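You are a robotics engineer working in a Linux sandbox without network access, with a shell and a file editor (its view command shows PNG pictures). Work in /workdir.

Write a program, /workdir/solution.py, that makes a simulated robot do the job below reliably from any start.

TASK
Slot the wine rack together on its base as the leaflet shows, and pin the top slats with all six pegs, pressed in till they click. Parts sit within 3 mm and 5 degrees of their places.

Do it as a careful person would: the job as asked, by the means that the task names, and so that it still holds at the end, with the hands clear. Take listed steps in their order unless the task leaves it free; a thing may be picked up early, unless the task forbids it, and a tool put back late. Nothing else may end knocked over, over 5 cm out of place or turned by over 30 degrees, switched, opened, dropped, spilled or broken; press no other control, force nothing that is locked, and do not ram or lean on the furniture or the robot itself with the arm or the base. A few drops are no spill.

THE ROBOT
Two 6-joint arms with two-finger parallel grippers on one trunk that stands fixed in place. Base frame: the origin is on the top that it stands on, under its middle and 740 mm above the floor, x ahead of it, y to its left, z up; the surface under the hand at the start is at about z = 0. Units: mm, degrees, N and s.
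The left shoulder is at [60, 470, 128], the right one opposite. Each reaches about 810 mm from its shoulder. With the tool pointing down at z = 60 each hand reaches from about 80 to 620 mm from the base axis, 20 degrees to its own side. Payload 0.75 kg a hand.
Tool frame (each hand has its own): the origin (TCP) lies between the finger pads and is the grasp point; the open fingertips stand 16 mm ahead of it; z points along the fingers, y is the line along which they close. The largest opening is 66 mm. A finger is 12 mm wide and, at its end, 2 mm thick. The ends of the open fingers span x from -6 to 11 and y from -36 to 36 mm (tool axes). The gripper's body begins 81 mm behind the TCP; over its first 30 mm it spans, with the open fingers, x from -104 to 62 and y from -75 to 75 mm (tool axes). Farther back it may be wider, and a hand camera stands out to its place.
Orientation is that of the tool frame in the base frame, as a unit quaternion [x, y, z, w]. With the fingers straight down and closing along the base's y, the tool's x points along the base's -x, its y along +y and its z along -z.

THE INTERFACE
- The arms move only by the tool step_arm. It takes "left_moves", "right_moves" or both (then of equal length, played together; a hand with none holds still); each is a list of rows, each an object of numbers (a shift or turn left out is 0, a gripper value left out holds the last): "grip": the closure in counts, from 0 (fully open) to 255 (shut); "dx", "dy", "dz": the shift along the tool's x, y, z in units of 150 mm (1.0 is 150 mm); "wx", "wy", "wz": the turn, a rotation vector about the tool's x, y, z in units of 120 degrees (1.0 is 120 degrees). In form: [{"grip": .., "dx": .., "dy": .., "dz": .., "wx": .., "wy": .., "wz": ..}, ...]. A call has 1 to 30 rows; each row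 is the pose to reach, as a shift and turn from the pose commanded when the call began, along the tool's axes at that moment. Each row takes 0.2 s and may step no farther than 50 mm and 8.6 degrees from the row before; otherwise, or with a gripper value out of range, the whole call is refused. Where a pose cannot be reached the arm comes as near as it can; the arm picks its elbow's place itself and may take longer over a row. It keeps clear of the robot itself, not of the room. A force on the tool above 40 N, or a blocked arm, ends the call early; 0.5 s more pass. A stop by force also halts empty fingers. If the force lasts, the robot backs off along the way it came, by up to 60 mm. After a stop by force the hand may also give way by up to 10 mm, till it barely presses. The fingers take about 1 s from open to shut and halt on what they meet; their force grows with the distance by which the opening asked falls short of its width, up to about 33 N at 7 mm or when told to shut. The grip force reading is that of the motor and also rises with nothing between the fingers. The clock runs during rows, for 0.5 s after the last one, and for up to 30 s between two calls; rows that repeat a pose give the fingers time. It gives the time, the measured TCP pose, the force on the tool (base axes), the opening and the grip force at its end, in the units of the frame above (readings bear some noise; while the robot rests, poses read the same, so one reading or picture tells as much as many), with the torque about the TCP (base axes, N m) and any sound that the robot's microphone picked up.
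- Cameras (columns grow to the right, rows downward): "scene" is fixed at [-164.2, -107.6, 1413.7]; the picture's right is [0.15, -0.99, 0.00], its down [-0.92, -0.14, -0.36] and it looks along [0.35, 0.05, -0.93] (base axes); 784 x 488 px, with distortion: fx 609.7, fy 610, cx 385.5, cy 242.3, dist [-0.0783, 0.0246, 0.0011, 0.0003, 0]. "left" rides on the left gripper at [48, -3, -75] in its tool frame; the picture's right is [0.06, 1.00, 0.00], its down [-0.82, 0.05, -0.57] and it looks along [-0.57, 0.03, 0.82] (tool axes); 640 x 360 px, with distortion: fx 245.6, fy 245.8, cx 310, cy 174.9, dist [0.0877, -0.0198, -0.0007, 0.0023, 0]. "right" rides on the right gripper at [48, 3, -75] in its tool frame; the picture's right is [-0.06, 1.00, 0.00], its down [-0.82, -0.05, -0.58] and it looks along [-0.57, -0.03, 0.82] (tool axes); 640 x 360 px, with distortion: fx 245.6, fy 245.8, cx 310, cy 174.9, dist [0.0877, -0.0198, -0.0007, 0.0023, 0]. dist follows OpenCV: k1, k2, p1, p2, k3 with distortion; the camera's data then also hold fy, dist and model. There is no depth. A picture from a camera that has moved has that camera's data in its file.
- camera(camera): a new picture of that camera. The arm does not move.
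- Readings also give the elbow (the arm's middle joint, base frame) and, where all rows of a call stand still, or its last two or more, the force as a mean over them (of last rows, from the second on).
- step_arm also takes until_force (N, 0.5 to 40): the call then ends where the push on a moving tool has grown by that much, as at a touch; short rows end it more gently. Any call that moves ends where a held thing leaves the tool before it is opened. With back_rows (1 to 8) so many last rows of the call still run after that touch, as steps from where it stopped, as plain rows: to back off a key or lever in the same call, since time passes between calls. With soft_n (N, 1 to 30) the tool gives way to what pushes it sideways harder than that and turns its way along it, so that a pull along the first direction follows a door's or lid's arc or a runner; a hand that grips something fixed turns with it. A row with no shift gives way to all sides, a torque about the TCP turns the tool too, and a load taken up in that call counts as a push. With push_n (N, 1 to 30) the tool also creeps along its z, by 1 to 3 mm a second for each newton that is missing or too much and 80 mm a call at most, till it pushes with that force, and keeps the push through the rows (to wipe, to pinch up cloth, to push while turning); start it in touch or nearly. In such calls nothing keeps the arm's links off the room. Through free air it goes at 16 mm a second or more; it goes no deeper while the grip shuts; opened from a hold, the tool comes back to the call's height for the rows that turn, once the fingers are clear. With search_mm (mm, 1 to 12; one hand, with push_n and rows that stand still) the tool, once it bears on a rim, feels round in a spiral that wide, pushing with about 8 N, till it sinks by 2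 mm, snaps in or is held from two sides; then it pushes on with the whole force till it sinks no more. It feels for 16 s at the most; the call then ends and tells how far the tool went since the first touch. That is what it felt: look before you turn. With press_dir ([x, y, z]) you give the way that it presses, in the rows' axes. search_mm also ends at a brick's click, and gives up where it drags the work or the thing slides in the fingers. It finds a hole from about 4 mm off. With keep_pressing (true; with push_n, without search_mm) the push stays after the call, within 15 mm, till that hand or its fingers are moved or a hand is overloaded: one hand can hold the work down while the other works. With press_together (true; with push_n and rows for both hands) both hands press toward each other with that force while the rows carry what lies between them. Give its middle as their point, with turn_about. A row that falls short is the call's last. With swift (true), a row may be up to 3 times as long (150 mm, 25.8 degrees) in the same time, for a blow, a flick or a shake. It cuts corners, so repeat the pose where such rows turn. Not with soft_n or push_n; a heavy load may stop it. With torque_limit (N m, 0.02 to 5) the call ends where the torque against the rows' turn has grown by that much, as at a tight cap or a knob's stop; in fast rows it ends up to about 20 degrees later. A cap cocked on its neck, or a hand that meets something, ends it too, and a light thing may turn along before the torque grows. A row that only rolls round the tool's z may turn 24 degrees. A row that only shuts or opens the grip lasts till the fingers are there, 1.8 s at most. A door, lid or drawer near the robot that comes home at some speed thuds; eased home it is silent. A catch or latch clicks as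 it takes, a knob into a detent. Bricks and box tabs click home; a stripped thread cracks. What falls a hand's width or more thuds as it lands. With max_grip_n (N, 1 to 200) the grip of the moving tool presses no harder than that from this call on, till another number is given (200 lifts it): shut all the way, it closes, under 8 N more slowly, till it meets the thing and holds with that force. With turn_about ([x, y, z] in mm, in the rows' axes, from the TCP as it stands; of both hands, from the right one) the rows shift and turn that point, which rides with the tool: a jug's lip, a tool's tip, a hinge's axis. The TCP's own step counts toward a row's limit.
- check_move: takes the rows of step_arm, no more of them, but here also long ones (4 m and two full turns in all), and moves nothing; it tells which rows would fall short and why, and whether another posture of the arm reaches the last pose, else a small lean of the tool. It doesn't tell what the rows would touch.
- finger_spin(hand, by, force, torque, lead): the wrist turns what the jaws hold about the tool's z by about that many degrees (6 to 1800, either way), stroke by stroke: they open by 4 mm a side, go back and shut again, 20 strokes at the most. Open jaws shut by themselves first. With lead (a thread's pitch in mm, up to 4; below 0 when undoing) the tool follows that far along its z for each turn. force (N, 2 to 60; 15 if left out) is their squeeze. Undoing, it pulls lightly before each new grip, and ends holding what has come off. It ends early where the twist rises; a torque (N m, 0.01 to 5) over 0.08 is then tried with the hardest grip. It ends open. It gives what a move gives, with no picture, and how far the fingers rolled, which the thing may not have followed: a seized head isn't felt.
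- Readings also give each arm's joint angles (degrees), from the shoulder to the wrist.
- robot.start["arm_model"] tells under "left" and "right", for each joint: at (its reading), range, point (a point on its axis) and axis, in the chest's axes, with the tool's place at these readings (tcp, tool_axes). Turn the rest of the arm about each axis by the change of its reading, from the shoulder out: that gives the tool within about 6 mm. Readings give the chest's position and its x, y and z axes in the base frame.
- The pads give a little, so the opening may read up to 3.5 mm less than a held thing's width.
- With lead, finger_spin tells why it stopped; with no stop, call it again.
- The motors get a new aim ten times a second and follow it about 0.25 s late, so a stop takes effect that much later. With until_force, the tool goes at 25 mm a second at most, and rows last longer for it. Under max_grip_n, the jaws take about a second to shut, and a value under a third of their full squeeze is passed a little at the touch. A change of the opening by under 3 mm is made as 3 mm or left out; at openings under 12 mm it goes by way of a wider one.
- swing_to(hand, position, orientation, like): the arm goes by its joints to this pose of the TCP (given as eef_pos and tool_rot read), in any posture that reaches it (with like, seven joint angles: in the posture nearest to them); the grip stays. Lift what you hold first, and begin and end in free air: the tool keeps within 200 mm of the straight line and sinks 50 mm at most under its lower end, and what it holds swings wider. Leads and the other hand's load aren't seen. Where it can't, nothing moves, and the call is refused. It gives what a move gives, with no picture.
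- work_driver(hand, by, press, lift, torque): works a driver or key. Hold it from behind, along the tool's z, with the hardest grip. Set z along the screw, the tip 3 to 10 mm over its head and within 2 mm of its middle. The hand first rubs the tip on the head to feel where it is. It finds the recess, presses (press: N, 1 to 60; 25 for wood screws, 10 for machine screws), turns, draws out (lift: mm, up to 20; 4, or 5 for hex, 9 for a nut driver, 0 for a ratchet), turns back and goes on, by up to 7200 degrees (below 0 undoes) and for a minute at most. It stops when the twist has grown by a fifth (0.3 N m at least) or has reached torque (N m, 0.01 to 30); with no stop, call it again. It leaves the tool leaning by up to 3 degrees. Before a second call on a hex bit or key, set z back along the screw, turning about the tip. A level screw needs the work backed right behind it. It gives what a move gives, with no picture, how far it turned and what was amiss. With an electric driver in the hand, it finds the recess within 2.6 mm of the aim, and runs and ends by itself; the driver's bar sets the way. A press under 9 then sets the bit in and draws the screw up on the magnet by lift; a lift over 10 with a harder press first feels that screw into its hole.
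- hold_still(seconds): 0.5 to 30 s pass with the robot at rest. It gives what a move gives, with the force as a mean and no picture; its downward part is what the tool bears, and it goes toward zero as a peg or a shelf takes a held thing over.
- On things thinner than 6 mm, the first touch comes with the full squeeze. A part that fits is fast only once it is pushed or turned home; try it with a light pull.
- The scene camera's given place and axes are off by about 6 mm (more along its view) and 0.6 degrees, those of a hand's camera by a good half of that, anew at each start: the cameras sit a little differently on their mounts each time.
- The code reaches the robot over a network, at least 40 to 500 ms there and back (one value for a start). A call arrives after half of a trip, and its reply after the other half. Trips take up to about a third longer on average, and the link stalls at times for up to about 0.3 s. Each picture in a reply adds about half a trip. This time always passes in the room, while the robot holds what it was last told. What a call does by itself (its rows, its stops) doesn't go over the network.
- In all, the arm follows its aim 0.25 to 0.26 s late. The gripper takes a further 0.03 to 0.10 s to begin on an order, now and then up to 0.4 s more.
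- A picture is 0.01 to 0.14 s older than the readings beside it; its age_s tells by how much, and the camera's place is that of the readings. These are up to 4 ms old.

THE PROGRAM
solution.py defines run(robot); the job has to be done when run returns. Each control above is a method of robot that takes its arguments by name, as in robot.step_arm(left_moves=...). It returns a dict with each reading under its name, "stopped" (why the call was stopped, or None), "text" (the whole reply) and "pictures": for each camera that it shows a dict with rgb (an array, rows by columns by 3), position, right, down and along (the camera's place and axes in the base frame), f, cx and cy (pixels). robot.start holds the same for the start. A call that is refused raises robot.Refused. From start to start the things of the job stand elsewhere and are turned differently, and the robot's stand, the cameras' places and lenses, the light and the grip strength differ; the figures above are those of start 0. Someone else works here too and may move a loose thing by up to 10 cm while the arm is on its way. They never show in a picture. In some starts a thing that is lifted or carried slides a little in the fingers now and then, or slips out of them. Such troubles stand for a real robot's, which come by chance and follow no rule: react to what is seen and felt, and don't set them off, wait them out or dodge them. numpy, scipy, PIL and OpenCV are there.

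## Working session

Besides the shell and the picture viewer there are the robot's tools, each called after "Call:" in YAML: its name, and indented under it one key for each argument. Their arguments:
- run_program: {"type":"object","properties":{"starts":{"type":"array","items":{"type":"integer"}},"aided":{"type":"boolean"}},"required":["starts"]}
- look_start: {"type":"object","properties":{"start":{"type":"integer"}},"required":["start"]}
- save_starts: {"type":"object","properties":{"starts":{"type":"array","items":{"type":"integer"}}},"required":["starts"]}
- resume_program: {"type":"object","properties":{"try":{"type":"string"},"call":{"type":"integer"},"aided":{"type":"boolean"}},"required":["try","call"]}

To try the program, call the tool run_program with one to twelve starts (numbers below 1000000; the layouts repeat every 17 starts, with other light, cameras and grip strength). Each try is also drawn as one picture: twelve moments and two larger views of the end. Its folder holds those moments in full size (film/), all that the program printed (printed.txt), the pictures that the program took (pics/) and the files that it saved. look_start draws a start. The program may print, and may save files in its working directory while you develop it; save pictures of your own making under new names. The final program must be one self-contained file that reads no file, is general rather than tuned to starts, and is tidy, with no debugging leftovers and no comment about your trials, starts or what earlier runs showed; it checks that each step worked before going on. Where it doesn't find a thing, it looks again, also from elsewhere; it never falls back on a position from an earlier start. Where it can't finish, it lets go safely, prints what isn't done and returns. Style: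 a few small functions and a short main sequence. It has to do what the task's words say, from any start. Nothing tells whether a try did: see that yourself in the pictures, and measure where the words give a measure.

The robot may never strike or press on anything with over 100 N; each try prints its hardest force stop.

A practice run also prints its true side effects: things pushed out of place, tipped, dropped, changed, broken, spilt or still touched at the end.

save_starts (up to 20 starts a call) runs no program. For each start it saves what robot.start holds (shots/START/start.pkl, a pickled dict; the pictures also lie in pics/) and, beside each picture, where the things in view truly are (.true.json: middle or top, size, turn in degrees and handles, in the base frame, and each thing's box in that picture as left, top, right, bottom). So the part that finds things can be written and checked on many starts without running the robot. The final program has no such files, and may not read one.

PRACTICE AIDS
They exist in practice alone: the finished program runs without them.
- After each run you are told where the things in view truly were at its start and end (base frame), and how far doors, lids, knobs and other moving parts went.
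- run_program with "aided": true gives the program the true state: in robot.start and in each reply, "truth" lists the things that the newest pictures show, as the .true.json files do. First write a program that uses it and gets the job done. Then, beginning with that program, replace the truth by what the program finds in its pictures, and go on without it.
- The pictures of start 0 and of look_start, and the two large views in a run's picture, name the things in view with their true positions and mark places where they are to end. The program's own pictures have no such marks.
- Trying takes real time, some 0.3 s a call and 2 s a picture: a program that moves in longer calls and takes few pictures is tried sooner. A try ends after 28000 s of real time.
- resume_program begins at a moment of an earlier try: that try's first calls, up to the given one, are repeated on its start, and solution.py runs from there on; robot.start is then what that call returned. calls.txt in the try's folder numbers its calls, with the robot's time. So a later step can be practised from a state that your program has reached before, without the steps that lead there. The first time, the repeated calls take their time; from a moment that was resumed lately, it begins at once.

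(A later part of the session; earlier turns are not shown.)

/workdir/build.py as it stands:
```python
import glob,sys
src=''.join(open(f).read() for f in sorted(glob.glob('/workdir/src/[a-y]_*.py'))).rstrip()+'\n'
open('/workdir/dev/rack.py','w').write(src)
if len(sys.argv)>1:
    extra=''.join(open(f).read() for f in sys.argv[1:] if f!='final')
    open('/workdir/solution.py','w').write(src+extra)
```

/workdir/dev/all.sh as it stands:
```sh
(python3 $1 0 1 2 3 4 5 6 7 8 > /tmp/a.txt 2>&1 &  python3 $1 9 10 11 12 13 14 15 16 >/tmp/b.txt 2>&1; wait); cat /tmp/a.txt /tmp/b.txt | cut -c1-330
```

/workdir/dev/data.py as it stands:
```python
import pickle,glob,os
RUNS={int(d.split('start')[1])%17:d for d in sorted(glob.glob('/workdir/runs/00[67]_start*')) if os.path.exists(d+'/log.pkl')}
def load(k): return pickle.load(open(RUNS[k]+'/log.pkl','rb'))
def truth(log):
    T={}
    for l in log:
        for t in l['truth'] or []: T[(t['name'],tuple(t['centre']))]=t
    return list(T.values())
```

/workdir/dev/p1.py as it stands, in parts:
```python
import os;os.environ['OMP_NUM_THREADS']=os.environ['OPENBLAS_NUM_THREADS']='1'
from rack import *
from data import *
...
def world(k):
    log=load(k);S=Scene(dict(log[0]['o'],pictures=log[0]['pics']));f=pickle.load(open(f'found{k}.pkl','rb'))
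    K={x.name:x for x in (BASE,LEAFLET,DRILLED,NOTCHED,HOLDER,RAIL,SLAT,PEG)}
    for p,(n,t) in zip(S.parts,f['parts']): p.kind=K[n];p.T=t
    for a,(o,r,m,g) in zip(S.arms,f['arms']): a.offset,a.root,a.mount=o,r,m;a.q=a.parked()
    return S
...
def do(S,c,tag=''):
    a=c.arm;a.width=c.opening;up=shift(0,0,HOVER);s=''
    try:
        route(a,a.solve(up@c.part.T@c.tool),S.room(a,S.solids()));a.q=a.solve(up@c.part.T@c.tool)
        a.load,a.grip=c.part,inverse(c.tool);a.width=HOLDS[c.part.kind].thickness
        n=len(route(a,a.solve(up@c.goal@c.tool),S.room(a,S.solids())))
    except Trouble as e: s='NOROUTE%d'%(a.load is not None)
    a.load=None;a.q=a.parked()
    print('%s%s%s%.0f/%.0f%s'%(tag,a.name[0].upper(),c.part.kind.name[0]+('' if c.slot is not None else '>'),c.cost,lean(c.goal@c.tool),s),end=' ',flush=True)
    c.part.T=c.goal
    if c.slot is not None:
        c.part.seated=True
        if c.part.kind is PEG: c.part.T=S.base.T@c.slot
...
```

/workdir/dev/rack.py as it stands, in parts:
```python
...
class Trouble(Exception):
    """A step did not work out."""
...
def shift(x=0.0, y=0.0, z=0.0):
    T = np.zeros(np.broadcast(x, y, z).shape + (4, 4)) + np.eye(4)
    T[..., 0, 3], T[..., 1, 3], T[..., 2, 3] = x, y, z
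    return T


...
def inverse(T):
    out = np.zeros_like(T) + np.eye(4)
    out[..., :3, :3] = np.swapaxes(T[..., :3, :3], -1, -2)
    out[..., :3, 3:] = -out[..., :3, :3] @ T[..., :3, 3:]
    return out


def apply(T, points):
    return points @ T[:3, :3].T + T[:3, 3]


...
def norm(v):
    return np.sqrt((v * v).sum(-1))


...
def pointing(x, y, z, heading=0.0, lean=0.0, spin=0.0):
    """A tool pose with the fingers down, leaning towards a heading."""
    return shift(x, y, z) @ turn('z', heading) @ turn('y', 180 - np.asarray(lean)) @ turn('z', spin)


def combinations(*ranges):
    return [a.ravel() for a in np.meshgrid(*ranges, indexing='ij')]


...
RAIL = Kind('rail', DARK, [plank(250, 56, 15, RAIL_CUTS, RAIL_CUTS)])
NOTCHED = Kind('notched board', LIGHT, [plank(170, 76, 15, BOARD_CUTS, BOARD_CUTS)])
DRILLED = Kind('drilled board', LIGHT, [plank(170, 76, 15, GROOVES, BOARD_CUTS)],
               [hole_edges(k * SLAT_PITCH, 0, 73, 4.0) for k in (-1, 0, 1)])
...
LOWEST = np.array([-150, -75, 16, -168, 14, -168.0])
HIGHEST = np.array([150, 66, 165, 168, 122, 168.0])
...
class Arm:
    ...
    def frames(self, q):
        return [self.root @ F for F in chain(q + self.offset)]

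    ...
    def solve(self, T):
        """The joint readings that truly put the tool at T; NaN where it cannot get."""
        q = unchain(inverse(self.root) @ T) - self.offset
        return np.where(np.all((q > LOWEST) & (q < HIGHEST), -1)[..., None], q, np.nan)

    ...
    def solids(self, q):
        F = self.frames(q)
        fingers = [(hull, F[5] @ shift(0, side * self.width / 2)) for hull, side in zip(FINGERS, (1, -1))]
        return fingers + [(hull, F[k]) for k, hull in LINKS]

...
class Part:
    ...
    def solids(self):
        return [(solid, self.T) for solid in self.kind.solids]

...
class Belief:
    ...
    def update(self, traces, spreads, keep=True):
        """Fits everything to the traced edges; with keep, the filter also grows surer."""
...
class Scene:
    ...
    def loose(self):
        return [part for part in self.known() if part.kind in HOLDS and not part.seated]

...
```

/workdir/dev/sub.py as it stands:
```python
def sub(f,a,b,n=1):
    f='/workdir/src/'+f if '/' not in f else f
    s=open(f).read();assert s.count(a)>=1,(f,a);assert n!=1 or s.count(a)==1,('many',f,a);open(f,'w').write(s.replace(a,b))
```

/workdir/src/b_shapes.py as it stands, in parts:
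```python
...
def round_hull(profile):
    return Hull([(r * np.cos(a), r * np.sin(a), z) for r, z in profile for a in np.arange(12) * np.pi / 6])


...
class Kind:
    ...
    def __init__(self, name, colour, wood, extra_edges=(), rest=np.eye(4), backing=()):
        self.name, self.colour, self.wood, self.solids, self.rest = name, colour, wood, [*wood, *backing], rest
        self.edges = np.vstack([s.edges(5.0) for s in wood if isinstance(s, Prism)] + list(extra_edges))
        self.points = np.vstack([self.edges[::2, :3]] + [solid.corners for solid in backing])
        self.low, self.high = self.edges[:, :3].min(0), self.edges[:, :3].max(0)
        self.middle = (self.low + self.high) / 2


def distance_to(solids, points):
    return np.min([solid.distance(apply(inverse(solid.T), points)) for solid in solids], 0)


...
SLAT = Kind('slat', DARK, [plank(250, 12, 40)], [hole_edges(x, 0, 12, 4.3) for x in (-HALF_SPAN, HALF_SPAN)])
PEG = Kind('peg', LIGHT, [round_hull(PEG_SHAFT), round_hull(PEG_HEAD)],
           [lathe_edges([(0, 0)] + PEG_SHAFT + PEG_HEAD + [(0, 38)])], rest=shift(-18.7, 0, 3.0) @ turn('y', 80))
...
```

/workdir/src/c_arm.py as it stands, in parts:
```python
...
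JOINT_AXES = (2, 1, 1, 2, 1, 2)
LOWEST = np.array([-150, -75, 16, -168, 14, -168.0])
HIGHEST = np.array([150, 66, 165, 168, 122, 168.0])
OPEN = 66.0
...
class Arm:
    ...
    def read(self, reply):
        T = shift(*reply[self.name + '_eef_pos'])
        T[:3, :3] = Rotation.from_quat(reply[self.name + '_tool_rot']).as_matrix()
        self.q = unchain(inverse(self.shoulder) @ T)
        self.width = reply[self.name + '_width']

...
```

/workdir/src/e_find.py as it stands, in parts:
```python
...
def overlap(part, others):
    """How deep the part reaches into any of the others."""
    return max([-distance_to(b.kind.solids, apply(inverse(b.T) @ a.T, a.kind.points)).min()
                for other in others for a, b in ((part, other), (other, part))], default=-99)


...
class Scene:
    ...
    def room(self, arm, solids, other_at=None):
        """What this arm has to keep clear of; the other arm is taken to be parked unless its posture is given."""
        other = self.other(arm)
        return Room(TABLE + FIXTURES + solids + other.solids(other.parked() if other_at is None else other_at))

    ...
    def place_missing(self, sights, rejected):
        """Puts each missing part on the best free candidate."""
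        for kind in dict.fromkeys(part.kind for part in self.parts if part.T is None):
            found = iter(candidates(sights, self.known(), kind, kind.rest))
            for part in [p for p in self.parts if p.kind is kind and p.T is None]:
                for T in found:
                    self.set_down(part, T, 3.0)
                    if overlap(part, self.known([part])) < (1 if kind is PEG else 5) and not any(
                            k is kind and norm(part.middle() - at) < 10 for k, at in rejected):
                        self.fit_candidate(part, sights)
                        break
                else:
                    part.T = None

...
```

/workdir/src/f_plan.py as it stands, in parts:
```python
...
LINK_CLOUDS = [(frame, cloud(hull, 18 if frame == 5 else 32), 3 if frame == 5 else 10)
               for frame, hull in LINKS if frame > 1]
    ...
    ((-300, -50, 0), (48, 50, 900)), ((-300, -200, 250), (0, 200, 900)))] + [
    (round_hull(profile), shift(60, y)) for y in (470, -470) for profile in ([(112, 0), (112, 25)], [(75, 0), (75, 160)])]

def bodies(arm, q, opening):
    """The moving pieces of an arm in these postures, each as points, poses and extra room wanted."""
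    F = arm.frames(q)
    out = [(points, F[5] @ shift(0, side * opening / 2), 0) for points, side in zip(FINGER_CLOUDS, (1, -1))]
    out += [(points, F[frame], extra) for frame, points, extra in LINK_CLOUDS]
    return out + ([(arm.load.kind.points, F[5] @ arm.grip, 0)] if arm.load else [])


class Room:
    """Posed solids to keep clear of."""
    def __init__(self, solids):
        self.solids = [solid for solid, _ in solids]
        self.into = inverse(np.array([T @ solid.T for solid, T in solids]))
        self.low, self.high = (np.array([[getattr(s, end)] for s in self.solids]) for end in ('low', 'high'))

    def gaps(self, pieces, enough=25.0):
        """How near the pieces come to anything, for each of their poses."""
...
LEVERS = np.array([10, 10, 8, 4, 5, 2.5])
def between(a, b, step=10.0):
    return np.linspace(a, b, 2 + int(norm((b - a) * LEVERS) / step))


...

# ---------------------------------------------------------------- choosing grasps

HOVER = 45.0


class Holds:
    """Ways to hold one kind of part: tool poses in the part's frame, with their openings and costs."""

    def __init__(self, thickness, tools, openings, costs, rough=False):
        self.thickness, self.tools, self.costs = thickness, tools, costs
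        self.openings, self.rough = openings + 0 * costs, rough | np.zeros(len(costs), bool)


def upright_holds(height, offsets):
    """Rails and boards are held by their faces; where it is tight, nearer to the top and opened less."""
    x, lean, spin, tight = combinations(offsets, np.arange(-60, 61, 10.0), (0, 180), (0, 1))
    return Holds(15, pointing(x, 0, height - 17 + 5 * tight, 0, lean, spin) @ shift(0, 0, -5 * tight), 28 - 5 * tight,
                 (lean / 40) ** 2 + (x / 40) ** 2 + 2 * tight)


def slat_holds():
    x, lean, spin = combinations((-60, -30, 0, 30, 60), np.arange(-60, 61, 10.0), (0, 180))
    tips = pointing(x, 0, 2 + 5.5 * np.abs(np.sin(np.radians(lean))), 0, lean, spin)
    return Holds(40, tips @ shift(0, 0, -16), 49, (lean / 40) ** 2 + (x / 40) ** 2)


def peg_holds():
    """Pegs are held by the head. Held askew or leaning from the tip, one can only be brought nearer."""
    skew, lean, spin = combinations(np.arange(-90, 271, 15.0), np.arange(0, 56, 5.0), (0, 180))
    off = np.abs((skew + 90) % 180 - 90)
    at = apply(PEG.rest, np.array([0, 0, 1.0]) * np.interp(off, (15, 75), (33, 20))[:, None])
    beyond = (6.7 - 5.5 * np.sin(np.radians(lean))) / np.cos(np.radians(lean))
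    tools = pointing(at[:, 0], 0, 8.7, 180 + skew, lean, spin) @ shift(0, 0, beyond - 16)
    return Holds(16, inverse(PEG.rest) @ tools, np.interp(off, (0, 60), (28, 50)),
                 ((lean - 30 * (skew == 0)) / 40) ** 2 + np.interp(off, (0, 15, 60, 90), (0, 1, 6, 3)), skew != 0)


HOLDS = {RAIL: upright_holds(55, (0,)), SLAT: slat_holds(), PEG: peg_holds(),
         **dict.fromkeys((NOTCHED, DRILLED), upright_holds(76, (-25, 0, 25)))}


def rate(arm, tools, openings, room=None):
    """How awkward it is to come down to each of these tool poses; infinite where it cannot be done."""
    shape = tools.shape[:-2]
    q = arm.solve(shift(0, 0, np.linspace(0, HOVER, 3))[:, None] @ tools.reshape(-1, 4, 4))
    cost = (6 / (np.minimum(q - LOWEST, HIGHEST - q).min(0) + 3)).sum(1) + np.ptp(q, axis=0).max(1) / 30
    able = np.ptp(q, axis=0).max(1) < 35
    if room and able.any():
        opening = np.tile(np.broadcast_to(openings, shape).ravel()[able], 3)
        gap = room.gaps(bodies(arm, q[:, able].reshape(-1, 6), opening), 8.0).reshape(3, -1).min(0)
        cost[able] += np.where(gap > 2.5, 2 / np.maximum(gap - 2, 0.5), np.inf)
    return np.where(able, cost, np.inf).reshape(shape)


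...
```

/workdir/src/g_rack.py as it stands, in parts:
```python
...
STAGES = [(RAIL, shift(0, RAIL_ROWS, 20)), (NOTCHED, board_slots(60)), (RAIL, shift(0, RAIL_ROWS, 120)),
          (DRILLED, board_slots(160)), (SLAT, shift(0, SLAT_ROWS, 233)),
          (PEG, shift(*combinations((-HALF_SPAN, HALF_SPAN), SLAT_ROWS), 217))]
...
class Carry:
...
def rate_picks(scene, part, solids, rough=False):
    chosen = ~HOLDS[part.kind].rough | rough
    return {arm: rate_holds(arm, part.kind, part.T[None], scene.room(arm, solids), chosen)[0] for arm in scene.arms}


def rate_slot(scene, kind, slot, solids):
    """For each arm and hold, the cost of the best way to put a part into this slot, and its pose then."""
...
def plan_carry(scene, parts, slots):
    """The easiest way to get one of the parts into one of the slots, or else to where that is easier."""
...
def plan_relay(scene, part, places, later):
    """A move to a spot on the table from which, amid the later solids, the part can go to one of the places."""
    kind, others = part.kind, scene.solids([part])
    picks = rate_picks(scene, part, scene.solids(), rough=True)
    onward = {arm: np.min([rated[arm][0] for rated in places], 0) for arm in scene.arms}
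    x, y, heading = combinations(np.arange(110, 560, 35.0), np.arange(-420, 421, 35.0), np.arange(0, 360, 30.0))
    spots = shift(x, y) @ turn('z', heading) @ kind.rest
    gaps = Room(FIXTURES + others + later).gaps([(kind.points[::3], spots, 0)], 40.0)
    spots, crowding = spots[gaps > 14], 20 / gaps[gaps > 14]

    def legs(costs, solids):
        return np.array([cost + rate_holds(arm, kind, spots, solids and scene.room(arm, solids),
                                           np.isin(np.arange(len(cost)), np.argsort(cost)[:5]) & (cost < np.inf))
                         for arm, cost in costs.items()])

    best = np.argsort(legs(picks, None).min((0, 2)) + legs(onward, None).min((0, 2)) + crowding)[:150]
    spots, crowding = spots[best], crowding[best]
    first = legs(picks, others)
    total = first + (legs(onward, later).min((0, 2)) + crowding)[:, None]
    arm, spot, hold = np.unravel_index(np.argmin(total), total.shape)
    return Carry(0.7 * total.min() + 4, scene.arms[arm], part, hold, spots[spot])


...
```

View /workdir/v/m.png

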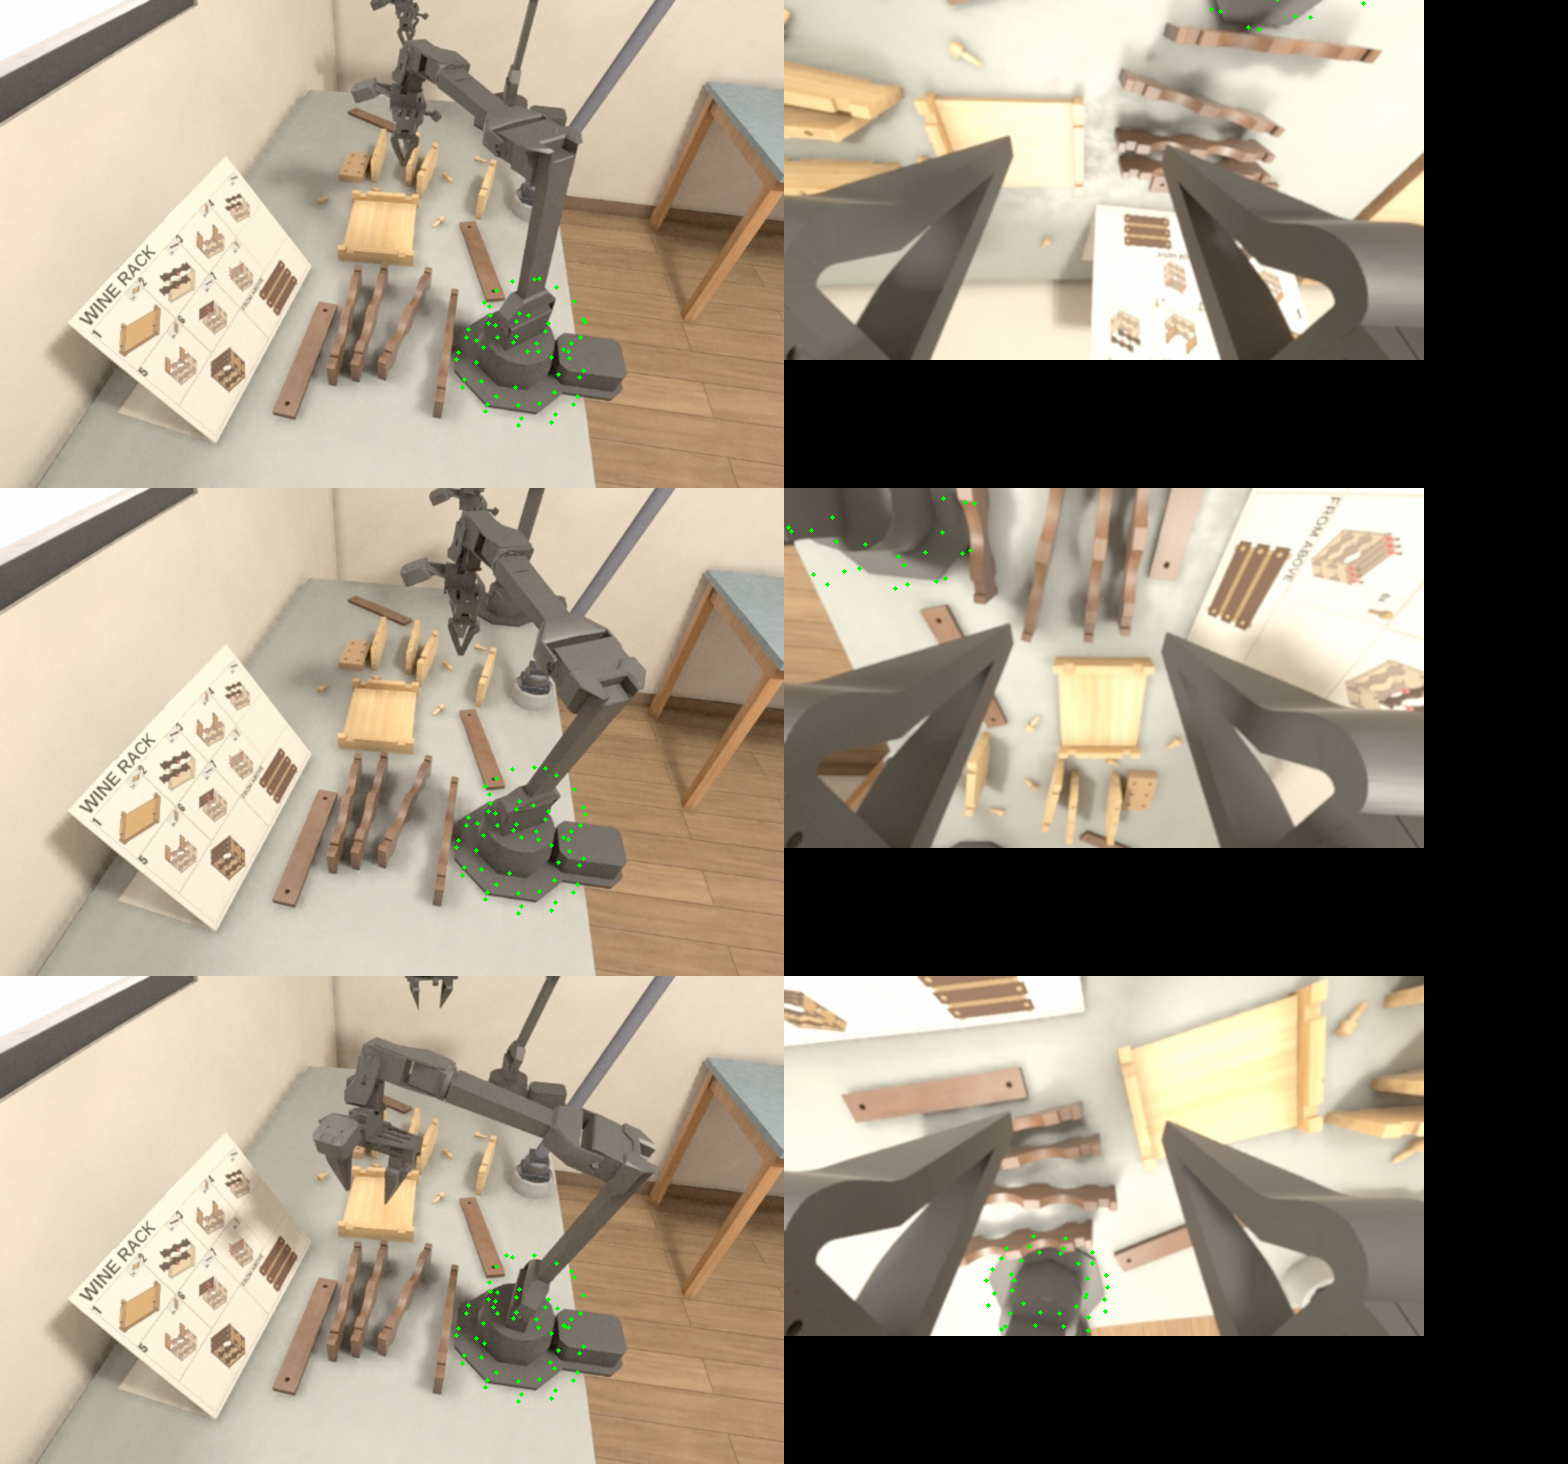

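```bash
cd /workdir/dev; python3 - <<'E'
from sub import sub
f='c_arm.py'
sub(f,"LOWEST = np.array([-150, -75, 16, -168, 14, -168.0])\nHIGHEST = np.array([150, 66, 165, 168, 122, 168.0])","LOWEST = np.array([-150, -75, 15, -170, 12, -170.0])\nHIGHEST = np.array([150, 69, 170, 170, 123, 170.0])")
f='f_plan.py'
sub(f,'''    (round_hull(profile), shift(60, y)) for y in (470, -470) for profile in ([(112, 0), (112, 25)], [(75, 0), (75, 160)])]''',
'''    (round_hull([(radius, 0), (radius, height)]), shift(60, y))
    for y in (470, -470) for radius, height in ((108, 12), (68, 78), (52, 160))]''')
s=open('../src/'+f).read();old=s[s.index('def peg_holds'):s.index('HOLDS = {')]
sub(f,old,'''def peg_holds():
    """Pegs are held by the head. Held askew, by the shaft or end to end, one can only be brought nearer."""
    ways = [(33, skew, 28, abs(skew) / 10) for skew in range(-20, 21, 10)]
    ways += [(15, skew, 22 + abs(skew) / 4, 2 + (skew / 30) ** 2) for skew in range(-60, 61, 10)]
    ways += [(19.5, skew, 50, 3 + abs(abs(skew) - 90) / 5) for skew in (-80, -70, 70, 80, 90)]
    way, back, lean, spin = combinations(range(len(ways)), (0, 180), np.arange(0, 56, 5.0), (0, 180))
    along, skew, opening, cost = np.array(ways)[way].T
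    x, _, z = apply(PEG.rest, along[:, None] * [0, 0, 1]).T
    beyond = (z - 1.8 - 5.5 * np.sin(np.radians(lean))) / np.cos(np.radians(lean))
    tools = pointing(x, 0, z, 180 + skew + back, lean, spin) @ shift(0, 0, beyond - 16)
    rough = (cost > 0) | (back > 0)
    return Holds(16, inverse(PEG.rest) @ tools, opening, ((lean - 30 * ~rough) / 40) ** 2 + cost, rough)


''')
f='e_find.py'
sub(f,'''    return max([-distance_to(b.kind.solids, apply(inverse(b.T) @ a.T, a.kind.points)).min()
''','''    return max([-distance_to(b.kind.solids, apply(inverse(b.T) @ a.T, a.kind.inner_points)).min()
''')
sub('b_shapes.py',"        self.middle = (self.low + self.high) / 2\n","        self.middle = (self.low + self.high) / 2\n        self.inner_points = np.vstack([self.points, (self.points + self.middle) / 2])\n")
sub(f,"< (1 if kind is PEG else 5) and","< (1.5 if kind is PEG else 2.5 if kind is SLAT else 3.5) and")
E
cd ..; python3 build.py; cd dev; python3 d1.py 4; cat > p3.py <<'E'
import p1,rack
from p1 import *
orig=rack.route
def route(arm,goal,room):
    try: return orig(arm,goal,room)
    except Trouble:
        e=np.array([arm.q,goal]);print('\nNOROUTE',e[0],e[1],room.gaps(bodies(arm,e,arm.width)),room.gaps(bodies(arm,np.linspace(*e,20),arm.width)));raise
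exec(open('p1.py').read().replace('from rack import *',''))
E
(python3 p3.py 0 5 9 14 >/tmp/a.txt & python3 p3.py 1 7 15 11 > /tmp/b.txt; wait); cat /tmp/a.txt /tmp/b.txt
```

```text
rej rail 0.13 rej slat 0.22 rej peg 0.2 4 base [ 0.9 -3.   0.1] [ 0.6 -4.2] [] 4.1 20.1 scene 0.81 [array([562.9, 249. ])]
     b81 p80 d79 n86 d81 n87 r88 r86 r83 r83 s82 s86 s81 l83 p71 p76 p68 p75 p69 p66
0: Lr2/0 Lr3/10 Rn2/0 Rn8/60 Lr3/10 Lr3/20 Rd3/10 
NOROUTE [ 36.   6. 107.  10.  59. -55.] [85. 40. 52.  2. 76. -7.] [19.  5.] [19. -1. -8. -9. -0. -7. -6. -7. -2. -6. -6. -7.  0.  7.  6. 13. 25. 25.  6.  5.]
Rd>8/10NOROUTE1 Ld3/10 Ls3/20 Rs4/30 Ls5/30 Rp3/40 Rp3/50 Rp>9/15 Rp3/40 Rp>9/15 Rp3/45 Rp>10/40 
NOROUTE [ -4. -27. 101.  -4. 104.  55.] [-80.  51.  50.  38.  54. 110.] [25.  9.] [25. 25. 25. 25. 25. 25. 25. 25. 25. 25. 15. -6. -4. -6. -4. -0. -7. -6. -7.  9.]
Lp3/35NOROUTE0 
NOROUTE [ 31.  61.  35.  51.  85. -97.] [ 75.  44.  68.  51.  33. -71.] [8. 8.] [ 8. -7. -8. -6. -5. -4. -5. -5. -4. -6. -7. -7. -7. -6. -1. -6. -2. -3.  3.  8.]
Rp>12/50NOROUTE1 Lp3/40 25s
5: *Lp>12/40 Lr2/0 Lr2/10 Ln6/20 Rn3/30 Lr2/10 Lr3/20 Ld4/40 Rd4/40 Ls3/20 Ls4/10 Rs>9/0 Ls4/30 Rp3/40 Rp4/70 Rp>9/45 Lp3/35 Rp>9/25 Lp3/40 Rp>14/45 Lp3/35 Rp>13/50 Rp4/50 21s
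9: *Rs>10/10 Lr2/0 Lr2/10 Rn2/10 Ln3/0 Lr2/0 Lr3/20 Rd3/20 Rd>8/10 Ld2/10 Ls3/20 Rs5/40 Rs6/40 Rp3/35 Rp4/75 Rp>9/15 Rp3/40 Rp>9/25 
NOROUTE [-83.  53.  49.  45.  53. 111.] [-35.  -7.  90. -22.  70.  45.] [23. 23.] [23.  1. -2. -5. -7. -7. -7. -7. -7. -5. -2. -4. -6. -6. -5. -1.  2. -1. 11. 23.]
Lp4/35NOROUTE1 
NOROUTE [ 36.  52.  43.  17.  59. -28.] [  61.   16.  107.   39.   62. -108.] [16. 17.] [16.  2. -7. -1. -6. -6. -7. -7. -7. -7. -7. -7. -6. -6. -7. -7. -4. -4.  5. 17.]
Rp>11/30NOROUTE1 
NOROUTE [ -4. -27. 101.  -4. 104.  55.] [-70.  26.  96. -47.  40. -95.] [25. 10.] [ 25.  25.  25.  25.  25.  25.  25.  25.   3.  -7.  -6.  -5.  -7.  -1.  -1.   0. -10. -12.  -9.  10.]
Lp3/40NOROUTE0 Rp>12/50 
NOROUTE [-83.  53.  49.  45.  53. 111.] [-37. -11.  94. -27.  75.  58.] [23. 23.] [23.  2. -4. -6. -7. -1. -7. -7. -7. -0. -4. -5. -6. -6. -5. -6. -4.  3. 11. 23.]
Lp4/35NOROUTE1 26s
14: *Lp>10/15 Lr2/0 Lr2/0 Ln3/10 Ln3/30 Lr3/0 Lr3/30 Ld3/30 Rd4/50 Ls3/10 Ls3/20 Rs>9/0 Ls3/10 Lp3/40 Lp3/40 Rp3/40 Rp3/45 Rp>9/30 Lp3/40 Rp>12/40 Lp3/40 14s
1: *Lp>11/50 *Lp>9/10 Lr2/0 Lr2/0 Ln2/0 Ln3/10 Lr5/30 Lr3/0 Ld3/20 Rd5/50 Ls3/10 Ls3/20 Rs>9/0 Ls3/10 Lp3/35 Lp3/40 
NOROUTE [-77.  21.  99.  31.  53.  95.] [-18.  24.  92.  27.  70.  64.] [12. 20.] [ 12.   2.  -2.  -6.  -7.  -2.  -3. -10.  -3.  -5.  -7.  -0.   0.  -2. -10. -17.  -5.  -0.   4.  20.]
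Lp>9/25NOROUTE1 Lp3/35 
NOROUTE [-72.  14. 114.  28.  77.  37.] [-27.  11. 117.  42.  60.  62.] [4. 5.] [  4.  -6.  -3.  -7.  -7.  -7.  -7.  -6.  -7.  -7.  -6.  -5. -16. -15. -15.  -8.  -8. -17.  -5.   5.]
Lp>11/35NOROUTE1 Lp3/35 Rp>12/40 Rp3/45 FAIL peg [array([495.,  41.])] 30s
7: Lr2/0 Lr3/10 Rn2/0 Ln4/30 Lr3/10 Lr3/30 Rd3/20 Rd>8/10 Ld3/10 Ls3/20 Ls4/30 Rs7/40 Rp3/35 Rp3/35 
NOROUTE [  4. -27. 101.   4. 104. -55.] [122.   7. 133. -40.  78. -29.] [25.  7.] [ 25.  25.  25.  25.  25.  25.  25.  25.  25.  25.  25.  25.  25.  25.   4. -24. -21. -26.  -9.   7.]
Rp4/30NOROUTE0 Rp4/55 Lp4/80 Rp>10/30 
NOROUTE [ -4. -27. 101.  -4. 104.  55.] [-68.  36.  77. -46.  68. -82.] [25.  9.] [ 25.  25.  25.  25.  25.  25.  25.  25.  25.  14.  -3.  -5.  -7.  -7.  -2.  -4. -15.  -9. -14.   9.]
Lp3/40NOROUTE0 19s
15: Lr3/10 Lr3/30 Rn3/10 Rn>9/0 Ln2/10 Lr3/20 Lr>8/10 Lr>8/0 Lr>8/0 Lr>8/0 Lr>8/0 Lr>8/0 Lr>8/0 Lr>8/0 Lr>8/0 Lr>8/0 Lr>8/0 Lr>8/0 Lr>8/0 Lr>8/0 Lr>8/0 Lr>8/0 Lr>8/0 Lr>8/0 Lr>8/0 Rd3/20 Rd6/60 Ls4/40 Rs7/40 Rs>11/0 Ls7/40 Rp3/45 Rp4/55 Rp4/75 Rp4/70 Rp>10/15 Lp3/40 Rp>13/50 Lp3/40 23s
11: Lr2/0 Lr2/0 Rn5/0 Ln3/30 Lr3/0 Lr3/10 Rd3/20 Rd>8/10 Ld3/10 Ls3/10 Ls4/30 Rs5/30 Rp4/60 Rp4/50 Rp4/75 Rp4/70 Lp5/50 
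NOROUTE [ 47.  59.  26. -11.  75.  26.] [ 82.  40.  64.   1.  56. -10.] [12. 18.] [ 12.  -2.  -1.  -6. -10.  -1.  -6.  -5.  -7.  -3.  -3.  -7.  -6.  -7.  -5.  -7.  -3.  -7.  11.  18.]
Rp>9/20NOROUTE1 
NOROUTE [ -4. -27. 101.  -4. 104.  55.] [-78.  30.  85.   3. 100.  13.] [25. 18.] [ 25.  25.  25.  25.  25.  25.  25.  25.  25.  25.   4.  -1.  -7.  -7.  -3.  -5. -14. -13.   2.  18.]
Lp3/45NOROUTE0 18s
```

```bash
cd /workdir/dev; python3 - <<'E'
from sub import sub
f='f_plan.py'
s=open('../src/'+f).read();old=s[s.index('def route'):s.index('# ---------------------------------------------------------------- choosing grasps')]
sub(f,old,'''def stopovers(arm, ends, spread, random, count=150):
    """Random postures above both ends of a way and in between."""
    far = random.uniform(0, 1, (count, 1, 1))
    moves = far * (random.normal(0, 45 * spread, (count, 2, 3)) + [0, 0, 220])
    backed = arm.frames(ends)[5] @ shift(0, 0, -100 * far[..., 0] * random.uniform(0, 1, (count, 2)))
    above = arm.solve(shift(*np.moveaxis(moves, -1, 0)) @ backed).reshape(-1, 6)
    q = ends[0] + np.clip(random.uniform(-0.2, 1.2, (2 * count, 1)), 0, 1) * (ends[1] - ends[0])
    q = np.vstack([above, q + spread * random.normal([0, -22, -5, 0, 0, 0], [10, 16, 14, 8, 14, 15], q.shape)])
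    return q[np.all((q > LOWEST) & (q < HIGHEST), 1)]


def shortest_way(nodes, passable):
    """Indices that lead from node 0 to node 1, trying each link only when it is wanted."""
    lengths, checked = norm((nodes[:, None] - nodes) * LEVERS) + 1, set()
    lengths[lengths > np.sort(lengths, 1)[:, :14].max(1, keepdims=True)] = np.inf
    for _ in range(150):
        before, way = dijkstra(lengths, directed=False, indices=1, return_predecessors=True)[1], [0]
        while before[way[-1]] >= 0:
            way.append(before[way[-1]])
        blocked = [link for link in zip(way, way[1:]) if link not in checked and not passable(*nodes[list(link)])]
        checked.update(zip(way, way[1:]))
        if not blocked:
            return way[:len(way) * (len(way) > 1)]
        for a, b in blocked:
            lengths[a, b] = lengths[b, a] = np.inf


def route(arm, goal, room):
    """Postures that lead the arm to the goal clear of the room."""
    random, ends = np.random.default_rng(0), np.array([arm.q, goal])
    if np.isnan(goal).any():
        raise Trouble('out of reach of the %s arm' % arm.name)
    end_gaps = room.gaps(bodies(arm, ends, arm.width))

    def clear(q):
        wanted = 0.7 * end_gaps - 1 + 0.06 * norm((q[:, None] - ends) * LEVERS)
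        return room.gaps(bodies(arm, q, arm.width), 21.0) >= np.minimum(wanted.min(1), 20)

    def passable(a, b):
        return clear(between(a, b)).all()

    if passable(*ends):
        return ends
    for spread in (0.7, 1.0, 1.5, 2.0):
        q = stopovers(arm, ends, spread, random)
        nodes = np.vstack([ends, q[clear(q)]])
        way = shortest_way(nodes, passable)
        if way:
            short = [0]
            while short[-1] < len(way) - 1:
                short.append(next(k for k in range(len(way) - 1, short[-1], -1)
                                  if k == short[-1] + 1 or passable(nodes[way[short[-1]]], nodes[way[k]])))
            return nodes[way][short]
    raise Trouble('no way for the %s arm' % arm.name)


''')
f='g_rack.py'
sub(f,'''    first = legs(picks, others)
    total = first + (legs(onward, later).min((0, 2)) + crowding)[:, None]''','''    total = legs(picks, others) + (legs(onward, later).min((0, 2)) + crowding)[:, None]''')
E
cd ..; python3 build.py; cd dev; cat > p4.py <<'E'
from p1 import *
S=world(15)
for kind,slots in STAGES[:3]:
    free=list(slots)
    for n in range(3 if kind is NOTCHED else 2):
        c=plan_carry(S,[p for p in S.loose() if p.kind is kind],free);do(S,c);free=[T for T in free if T is not c.slot]
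p=c.part;np.set_printoptions(precision=1)
print()
for a,v in rate_picks(S,p,S.solids()).items(): print(v)
for a,v in rate_slot(S,RAIL,free[0],S.solids()).items(): print(v[0])
E
python3 p4.py;(python3 p3.py 0 5 9 14 >/tmp/a.txt & python3 p3.py 1 7 11 > /tmp/b.txt; wait); cat /tmp/a.txt /tmp/b.txt
```

```text
Lr3/10 Lr3/30 Rn3/10 Rn>9/0 Ln2/10 Lr3/20 Lr>8/10 
[inf inf inf inf inf inf inf inf inf inf inf inf 1.4 3.  1.6 3.  1.3 2.9 1.3 2.9 1.2 2.8 1.2 2.8 1.2 2.8 1.2 2.8 1.2 2.8 1.2 2.8 1.3 2.9 1.3 2.8 1.6 3.1 1.4 3.  inf inf inf inf inf inf inf inf inf
 inf inf inf]
[inf inf inf inf inf inf inf inf inf inf inf inf inf inf inf inf inf inf inf inf inf inf inf inf inf inf inf inf inf inf inf inf inf inf inf inf inf inf inf inf inf inf inf inf inf inf inf inf inf
 inf inf inf]
[inf 3.7 2.5 3.5 2.  3.  1.9 2.9 1.9 2.9 1.8 2.8 inf inf inf inf inf inf inf inf inf inf inf inf inf inf inf inf inf inf inf inf inf inf inf inf inf inf inf inf 1.8 2.8 1.9 2.9 1.9 2.9 2.  3.  2.5
 3.5 inf 3.7]
[inf 3.7 2.5 3.5 2.4 3.4 2.3 3.4 inf inf inf inf inf inf inf inf inf inf inf inf inf inf inf inf inf inf inf inf inf inf inf inf inf inf inf inf inf inf inf inf inf inf inf inf 2.3 3.4 2.4 3.4 2.5
 3.5 inf 3.7]
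0: Lr2/0 Lr3/10 Rn2/0 Rn8/60 Lr3/10 Lr3/20 Rd3/10 Rd>8/10 Ld3/10 Ls3/20 Rs4/30 Ls5/30 Rp3/40 Rp3/50 Rp>9/15 Rp3/40 Rp>9/15 Rp3/45 Rp>10/40 
NOROUTE [-80.  51.  50.  38.  54. 110.] [-42.  -3.  84. -22.  67.  30.] [13. 23.] [13. -2. -7. -1. -7. -6. -7. -5. -4. -4. -4. -6. -4. -5. -6. -2. -6. -1. 11. 23.]
Lp3/35NOROUTE1 Rp>12/50 Lp3/40 17s
5: *Lp>12/40 Lr2/0 Lr2/10 Ln6/20 Rn3/30 Lr2/10 Lr3/20 Ld4/40 Rd4/40 Ls3/20 Ls4/10 Rs>9/0 Ls4/30 Rp3/40 Rp4/70 Rp>9/45 Lp3/35 Rp>9/25 Lp3/40 Rp>14/45 Lp3/35 Rp>13/50 Rp4/50 15s
9: *Rs>10/10 Lr2/0 Lr2/10 Rn2/10 Ln3/0 Lr2/0 Lr3/20 Rd3/20 Rd>8/10 Ld2/10 Ls3/20 Rs5/40 Rs6/40 Rp3/35 Rp4/75 Rp>9/15 Rp3/40 Rp>9/25 Lp4/35 Rp>11/30 Lp3/40 Rp>12/50 Lp4/35 15s
14: *Lp>10/15 Lr2/0 Lr2/0 Ln3/10 Ln3/30 Lr3/0 Lr3/30 Ld3/30 Rd4/50 Ls3/10 Ls3/20 Rs>9/0 Ls3/10 Lp3/40 Lp3/40 Rp3/40 Rp3/45 Rp>9/30 Lp3/40 Rp>12/40 Lp3/40 14s
1: *Lp>11/50 *Lp>9/10 Lr2/0 Lr2/0 Ln2/0 Ln3/10 Lr5/30 Lr3/0 Ld3/20 Rd5/50 Ls3/10 Ls3/20 Rs>9/0 Ls3/10 Lp3/35 Lp3/40 Lp>9/25 Lp3/35 Lp>11/35 Lp3/35 Rp>12/40 Rp3/45 FAIL peg [array([495.,  41.])] 20s
7: Lr2/0 Lr3/10 Rn2/0 Ln4/30 Lr3/10 Lr3/30 Rd3/20 Rd>8/10 Ld3/10 Ls3/20 Ls4/30 Rs7/40 Rp3/35 Rp3/35 
NOROUTE [122.   7. 133. -40.  78. -29.] [48. 17. 56. -1. 76.  5.] [ 7. 23.] [  7.  -5. -18. -32. -32. -39.  -6.  -8. -15. -12.  14.  25.  21.  10.  -1.  -1.  -6.  -5.   4.  23.]
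Rp4/30NOROUTE1 Rp4/55 Lp4/80 Rp>10/30 Lp3/40 12s
11: Lr2/0 Lr2/0 Rn5/0 Ln3/30 Lr3/0 Lr3/10 Rd3/20 Rd>8/10 Ld3/10 Ls3/10 Ls4/30 Rs5/30 Rp4/60 Rp4/50 Rp4/75 Rp4/70 Lp5/50 Rp>9/20 Lp3/45 10s
```

```bash
cd /workdir/dev; python3 - <<'E'
from sub import sub
f='f_plan.py'
sub(f,"HOVER = 45.0\n\n\n",'''def backed_off(tool):
    """Where the empty hand comes from and goes back to."""
    return shift(0, 0, 12) @ tool @ shift(0, 0, -38)


def lifted(tool):
    return shift(0, 0, 30) @ tool


''')
sub(f,'''    def __init__(self, thickness, tools, openings, costs, rough=False):
        self.thickness, self.tools, self.costs = thickness, tools, costs
        self.openings, self.rough = openings + 0 * costs, rough | np.zeros(len(costs), bool)
''','''    def __init__(self, kind, thickness, tools, openings, costs, rough=False):
        hand = [(points, tools, extra) for frame, points, extra in LINK_CLOUDS if frame == 5]
        free = Room([(solid, np.eye(4)) for solid in kind.solids]).gaps(hand) > 3
        self.thickness, self.tools = thickness, tools[free]
        self.openings, self.costs, self.rough = (a[free] for a in np.broadcast_arrays(openings, costs, rough))
''')
sub(f,'''def upright_holds(height, offsets):''','''def upright_holds(kind, offsets):''')
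sub(f,'''    return Holds(15, pointing(x, 0, height - 17 + 5 * tight, 0, lean, spin) @ shift(0, 0, -5 * tight), 28 - 5 * tight,
                 (lean / 40) ** 2 + (x / 40) ** 2 + 2 * tight)''','''    tools = pointing(x, 0, kind.high[2] - 17 + 5 * tight, 0, lean, spin) @ shift(0, 0, -5 * tight)
    return Holds(kind, 15, tools, 28 - 5 * tight, (lean / 40) ** 2 + (x / 40) ** 2 + 2 * tight)''')
sub(f,"Holds(40, tips","Holds(SLAT, 40, tips")
sub(f,"Holds(16, inverse","Holds(PEG, 16, inverse")
sub(f,'''HOLDS = {RAIL: upright_holds(55, (0,)), SLAT: slat_holds(), PEG: peg_holds(),
         **dict.fromkeys((NOTCHED, DRILLED), upright_holds(76, (-25, 0, 25)))}''','''HOLDS = {RAIL: upright_holds(RAIL, (-84, 0, 84)), SLAT: slat_holds(), PEG: peg_holds(),
         **{kind: upright_holds(kind, (-30, 0, 30)) for kind in (NOTCHED, DRILLED)}}''')
sub(f,'''    shape = tools.shape[:-2]
    q = arm.solve(shift(0, 0, np.linspace(0, HOVER, 3))[:, None] @ tools.reshape(-1, 4, 4))
''','''    shape, tools = tools.shape[:-2], tools.reshape(-1, 4, 4)
    q = arm.solve(np.array([tools, lifted(tools), backed_off(tools)]))
''')
sub(f,"come down to each of these tool poses","come to each of these tool poses")
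sub('../dev/p1.py',"a.solve(up@c.part.T@c.tool),S.room(a,S.solids()));a.q=a.solve(up@c.part.T@c.tool)","a.solve(backed_off(c.part.T@c.tool)),S.room(a,S.solids()));a.q=a.solve(lifted(c.part.T@c.tool))")
sub('../dev/p1.py',"a.solve(up@c.goal@c.tool)","a.solve(lifted(c.goal@c.tool))")
sub('../dev/p1.py',"up=shift(0,0,HOVER);","")
E
cd ..; python3 build.py; cd dev; cat > p3.py <<'E'
import p1,rack
from p1 import *
orig=rack.route;sw=rack.shortest_way;LOG=[]
def sw2(nodes,passable):
    n=[0]
    def p(a,b): n[0]+=1;return passable(a,b)
    r=sw(nodes,p);LOG.append((len(nodes),n[0],r is None));return r
rack.shortest_way=sw2
def route(arm,goal,room):
    LOG.clear()
    try: return orig(arm,goal,room)
    except Trouble:
        e=np.array([arm.q,goal]);print('\nNOROUTE',e[0],e[1],room.gaps(bodies(arm,e,arm.width)),arm.frames(e)[5][:,:3,3].ravel(),LOG);raise
exec(open('p1.py').read().replace('from rack import *',''))
E
bash all.sh p3.py >/dev/null; cat /tmp/a.txt /tmp/b.txt
```

```text
0: Lr2/10 Lr3/10 Rn2/0 Rn8/50 Lr3/10 Lr3/20 Rd3/20 Rd>8/10 Ld3/10 Ls3/20 Rs4/30 Rs5/30 Rp3/70 Rp4/50 Rp>9/15 Rp3/35 Rp>9/15 Rp3/45 Rp>10/40 Rp4/45 Rp>12/50 Lp3/40 15s
1: *Lp>11/50 *Lp>9/10 Lr2/0 Lr2/0 Ln2/10 Ln3/10 Lr4/30 Lr3/0 Ld3/10 Rd4/50 Ls3/10 Ls3/20 Rs>9/0 Ls3/10 Lp3/35 Lp3/45 Lp>9/25 Lp3/35 Lp>11/35 Lp3/35 Rp>18/55 Lp3/35 FAIL peg [array([495.,  41.])] 19s
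2: Lr2/0 Lr3/10 Rn3/10 Ln3/30 Lr3/10 Lr3/20 Rd3/20 Rd>8/10 Ld2/10 Ls3/20 Ls4/20 Rs6/40 Rp3/45 Rp3/40 Rp3/35 Rp7/70 Lp>11/25 Lp3/35 Rp>15/50 Lp4/50 10s
3: *Rp>9/15 Lr2/10 Lr3/20 Rn2/0 Rn3/30 Lr3/20 Lr3/30 Rd3/20 Rd4/50 Rs3/20 Ls4/40 Rs4/30 Rp3/35 Lp3/35 Rp3/45 Rp3/70 Rp>9/15 Rp3/40 Rp>12/50 Rp3/45 10s
4: Lr2/10 Lr3/20 Rn2/0 Rn>8/0 Ln2/10 Lr3/10 Lr3/30 Rd3/10 Rd>8/0 Ld3/10 Ls3/20 Rs4/30 Ls7/30 Rp4/75 Rp4/75 Rp>9/15 Rp3/35 Rp>11/35 Rp3/45 Rp>12/40 Lp3/40 FAIL peg [array([493.,   7.])] 14s
5: *Lp>12/40 Lr2/0 Lr2/10 Rn6/20 Ln3/30 Lr3/10 Lr3/20 Ld4/30 Rd4/40 Ls3/20 Ls4/30 Rs>9/0 Ls3/20 Rp3/40 Rp4/65 Rp5/40 Rp>9/25 Lp3/35 Rp>14/45 Lp3/45 Rp>13/50 Lp3/35 12s
6: Lr2/0 Lr3/20 Rn3/10 Rn3/30 Lr3/10 Lr7/40 Rd3/20 Rd4/50 Ls3/20 Rs3/20 Rs5/30 Rp4/70 Rp4/70 Rp5/30 Rp>9/0 Rp3/35 Rp>9/15 Rp3/45 Rp>9/15 Rp4/50 15s
7: Lr2/0 Lr3/10 Rn2/0 Ln4/30 Lr3/10 Lr3/20 Rd3/20 Rd>8/10 Ld3/10 Ls3/20 Ls4/20 Rs6/40 Rp3/35 Rp3/35 
NOROUTE [122.  10. 133. -41.  75. -27.] [48. 16. 61. -1. 73.  5.] [16.  8.] [  62. -233.   46.  425.  -80.  296.] [(198, 62, False), (202, 57, False), (231, 47, False), (206, 92, False)]
Rp3/30NOROUTE1 Rp4/45 Lp4/80 Rp>10/30 Lp3/35 11s
8: Lr2/0 Lr2/0 Ln2/10 Ln3/20 Lr2/0 Lr3/10 Ld3/20 Ld6/30 Ls3/10 Ls3/20 Rs>9/10 Ls3/20 Rp3/40 Rp4/45 Rp4/70 Rp>9/5 Lp3/35 Rp>9/20 Lp3/35 Rp>11/40 Lp3/35 13s
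9: *Rs>9/10 Lr2/0 Lr2/10 Rn3/10 Ln3/0 Lr3/0 Lr3/20 Rd3/20 Rd>8/10 Ld2/10 Ls3/20 Rs5/30 Rs6/40 Rp3/35 Rp4/75 Rp>9/15 Rp3/40 Rp>9/25 Lp3/40 Rp>12/30 Lp3/35 Rp>13/50 Lp4/45 14s
10: Lr2/10 Lr3/20 Rn2/0 Rn5/50 Lr3/10 Lr3/30 Rd3/10 Rd>8/10 Ld3/10 Rs3/20 Ls4/30 Rs5/30 Lp4/60 Lp>9/30 Lp3/35 Rp>11/5 Rp3/35 Rp>11/25 Rp3/35 Rp>13/45 Rp3/35 Rp>14/50 Rp3/45 19s
11: Lr2/0 Lr2/10 Rn5/0 Ln3/30 Lr3/10 Lr3/10 Rd3/20 Rd>8/10 Ld3/10 Ls3/10 Ls3/30 Rs4/30 Rp4/50 Rp4/65 Rp4/75 Rp4/70 Rp>9/20 Lp3/40 Lp>10/25 Lp3/35 12s
12: *Lp>10/30 Lr2/0 Lr2/10 Rn3/10 Ln4/30 Lr2/0 Lr3/10 Rd4/30 Rd>8/0 Ld2/10 Ls3/10 Ls3/20 Rs7/40 Lp3/35 Rp3/50 Rp3/50 Lp4/55 Rp4/35 Rp>13/50 Lp3/35 12s
13: *Ls>9/0 Lr2/0 Lr3/10 Ln2/10 Rn3/10 Lr3/10 Lr3/20 Rd3/20 Rd>8/0 Ld2/10 Ls3/20 Ls4/20 Rs7/40 Rp3/65 Rp4/50 Lp4/70 Rp>9/30 Rp3/35 Rp>11/40 Lp3/35 FAIL peg [array([518.,  51.])] 12s
14: *Lp>10/10 Lr2/0 Lr2/0 Ln3/10 Ln4/30 Lr3/0 Lr3/30 Ld3/30 Rd4/50 Ls3/10 Ls3/20 Rs>9/0 Ls3/10 Lp3/40 Rp3/35 Lp3/40 Rp>9/30 Lp3/35 Rp>9/30 Lp3/35 Rp>12/40 Lp3/35 16s
15: Lr3/10 Lr3/30 Rn3/10 Rn>9/0 Ln2/10 Lr3/20 Lr4/30 Rd3/20 Rd5/60 Ls3/30 Rs6/40 Rs>11/0 Ls6/40 Rp3/45 Rp4/65 Rp4/75 Rp4/70 Rp>10/25 Lp3/35 Rp>13/50 Lp3/35 12s
16: *Lp>9/40 Lr2/0 Lr3/20 Rn2/0 Rn8/50 Lr3/10 Lr3/20 Rd3/10 Rd>8/10 Ld3/10 Ls3/20 Ls4/30 Rs4/30 Lp3/35 Rp4/35 Rp4/75 Rp5/30 Rp>11/45 Rp3/40 Rp>14/50 
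NOROUTE [-73.  30.  94. -60.  38. -90.] [-45.  -1.  86. -19.  66.  33.] [21.  8.] [121. -86.  47. 338. 107. 295.] [(348, 31, False), (332, 89, False), (321, 122, False), (287, 129, False)]
Lp3/35NOROUTE1 13s
```

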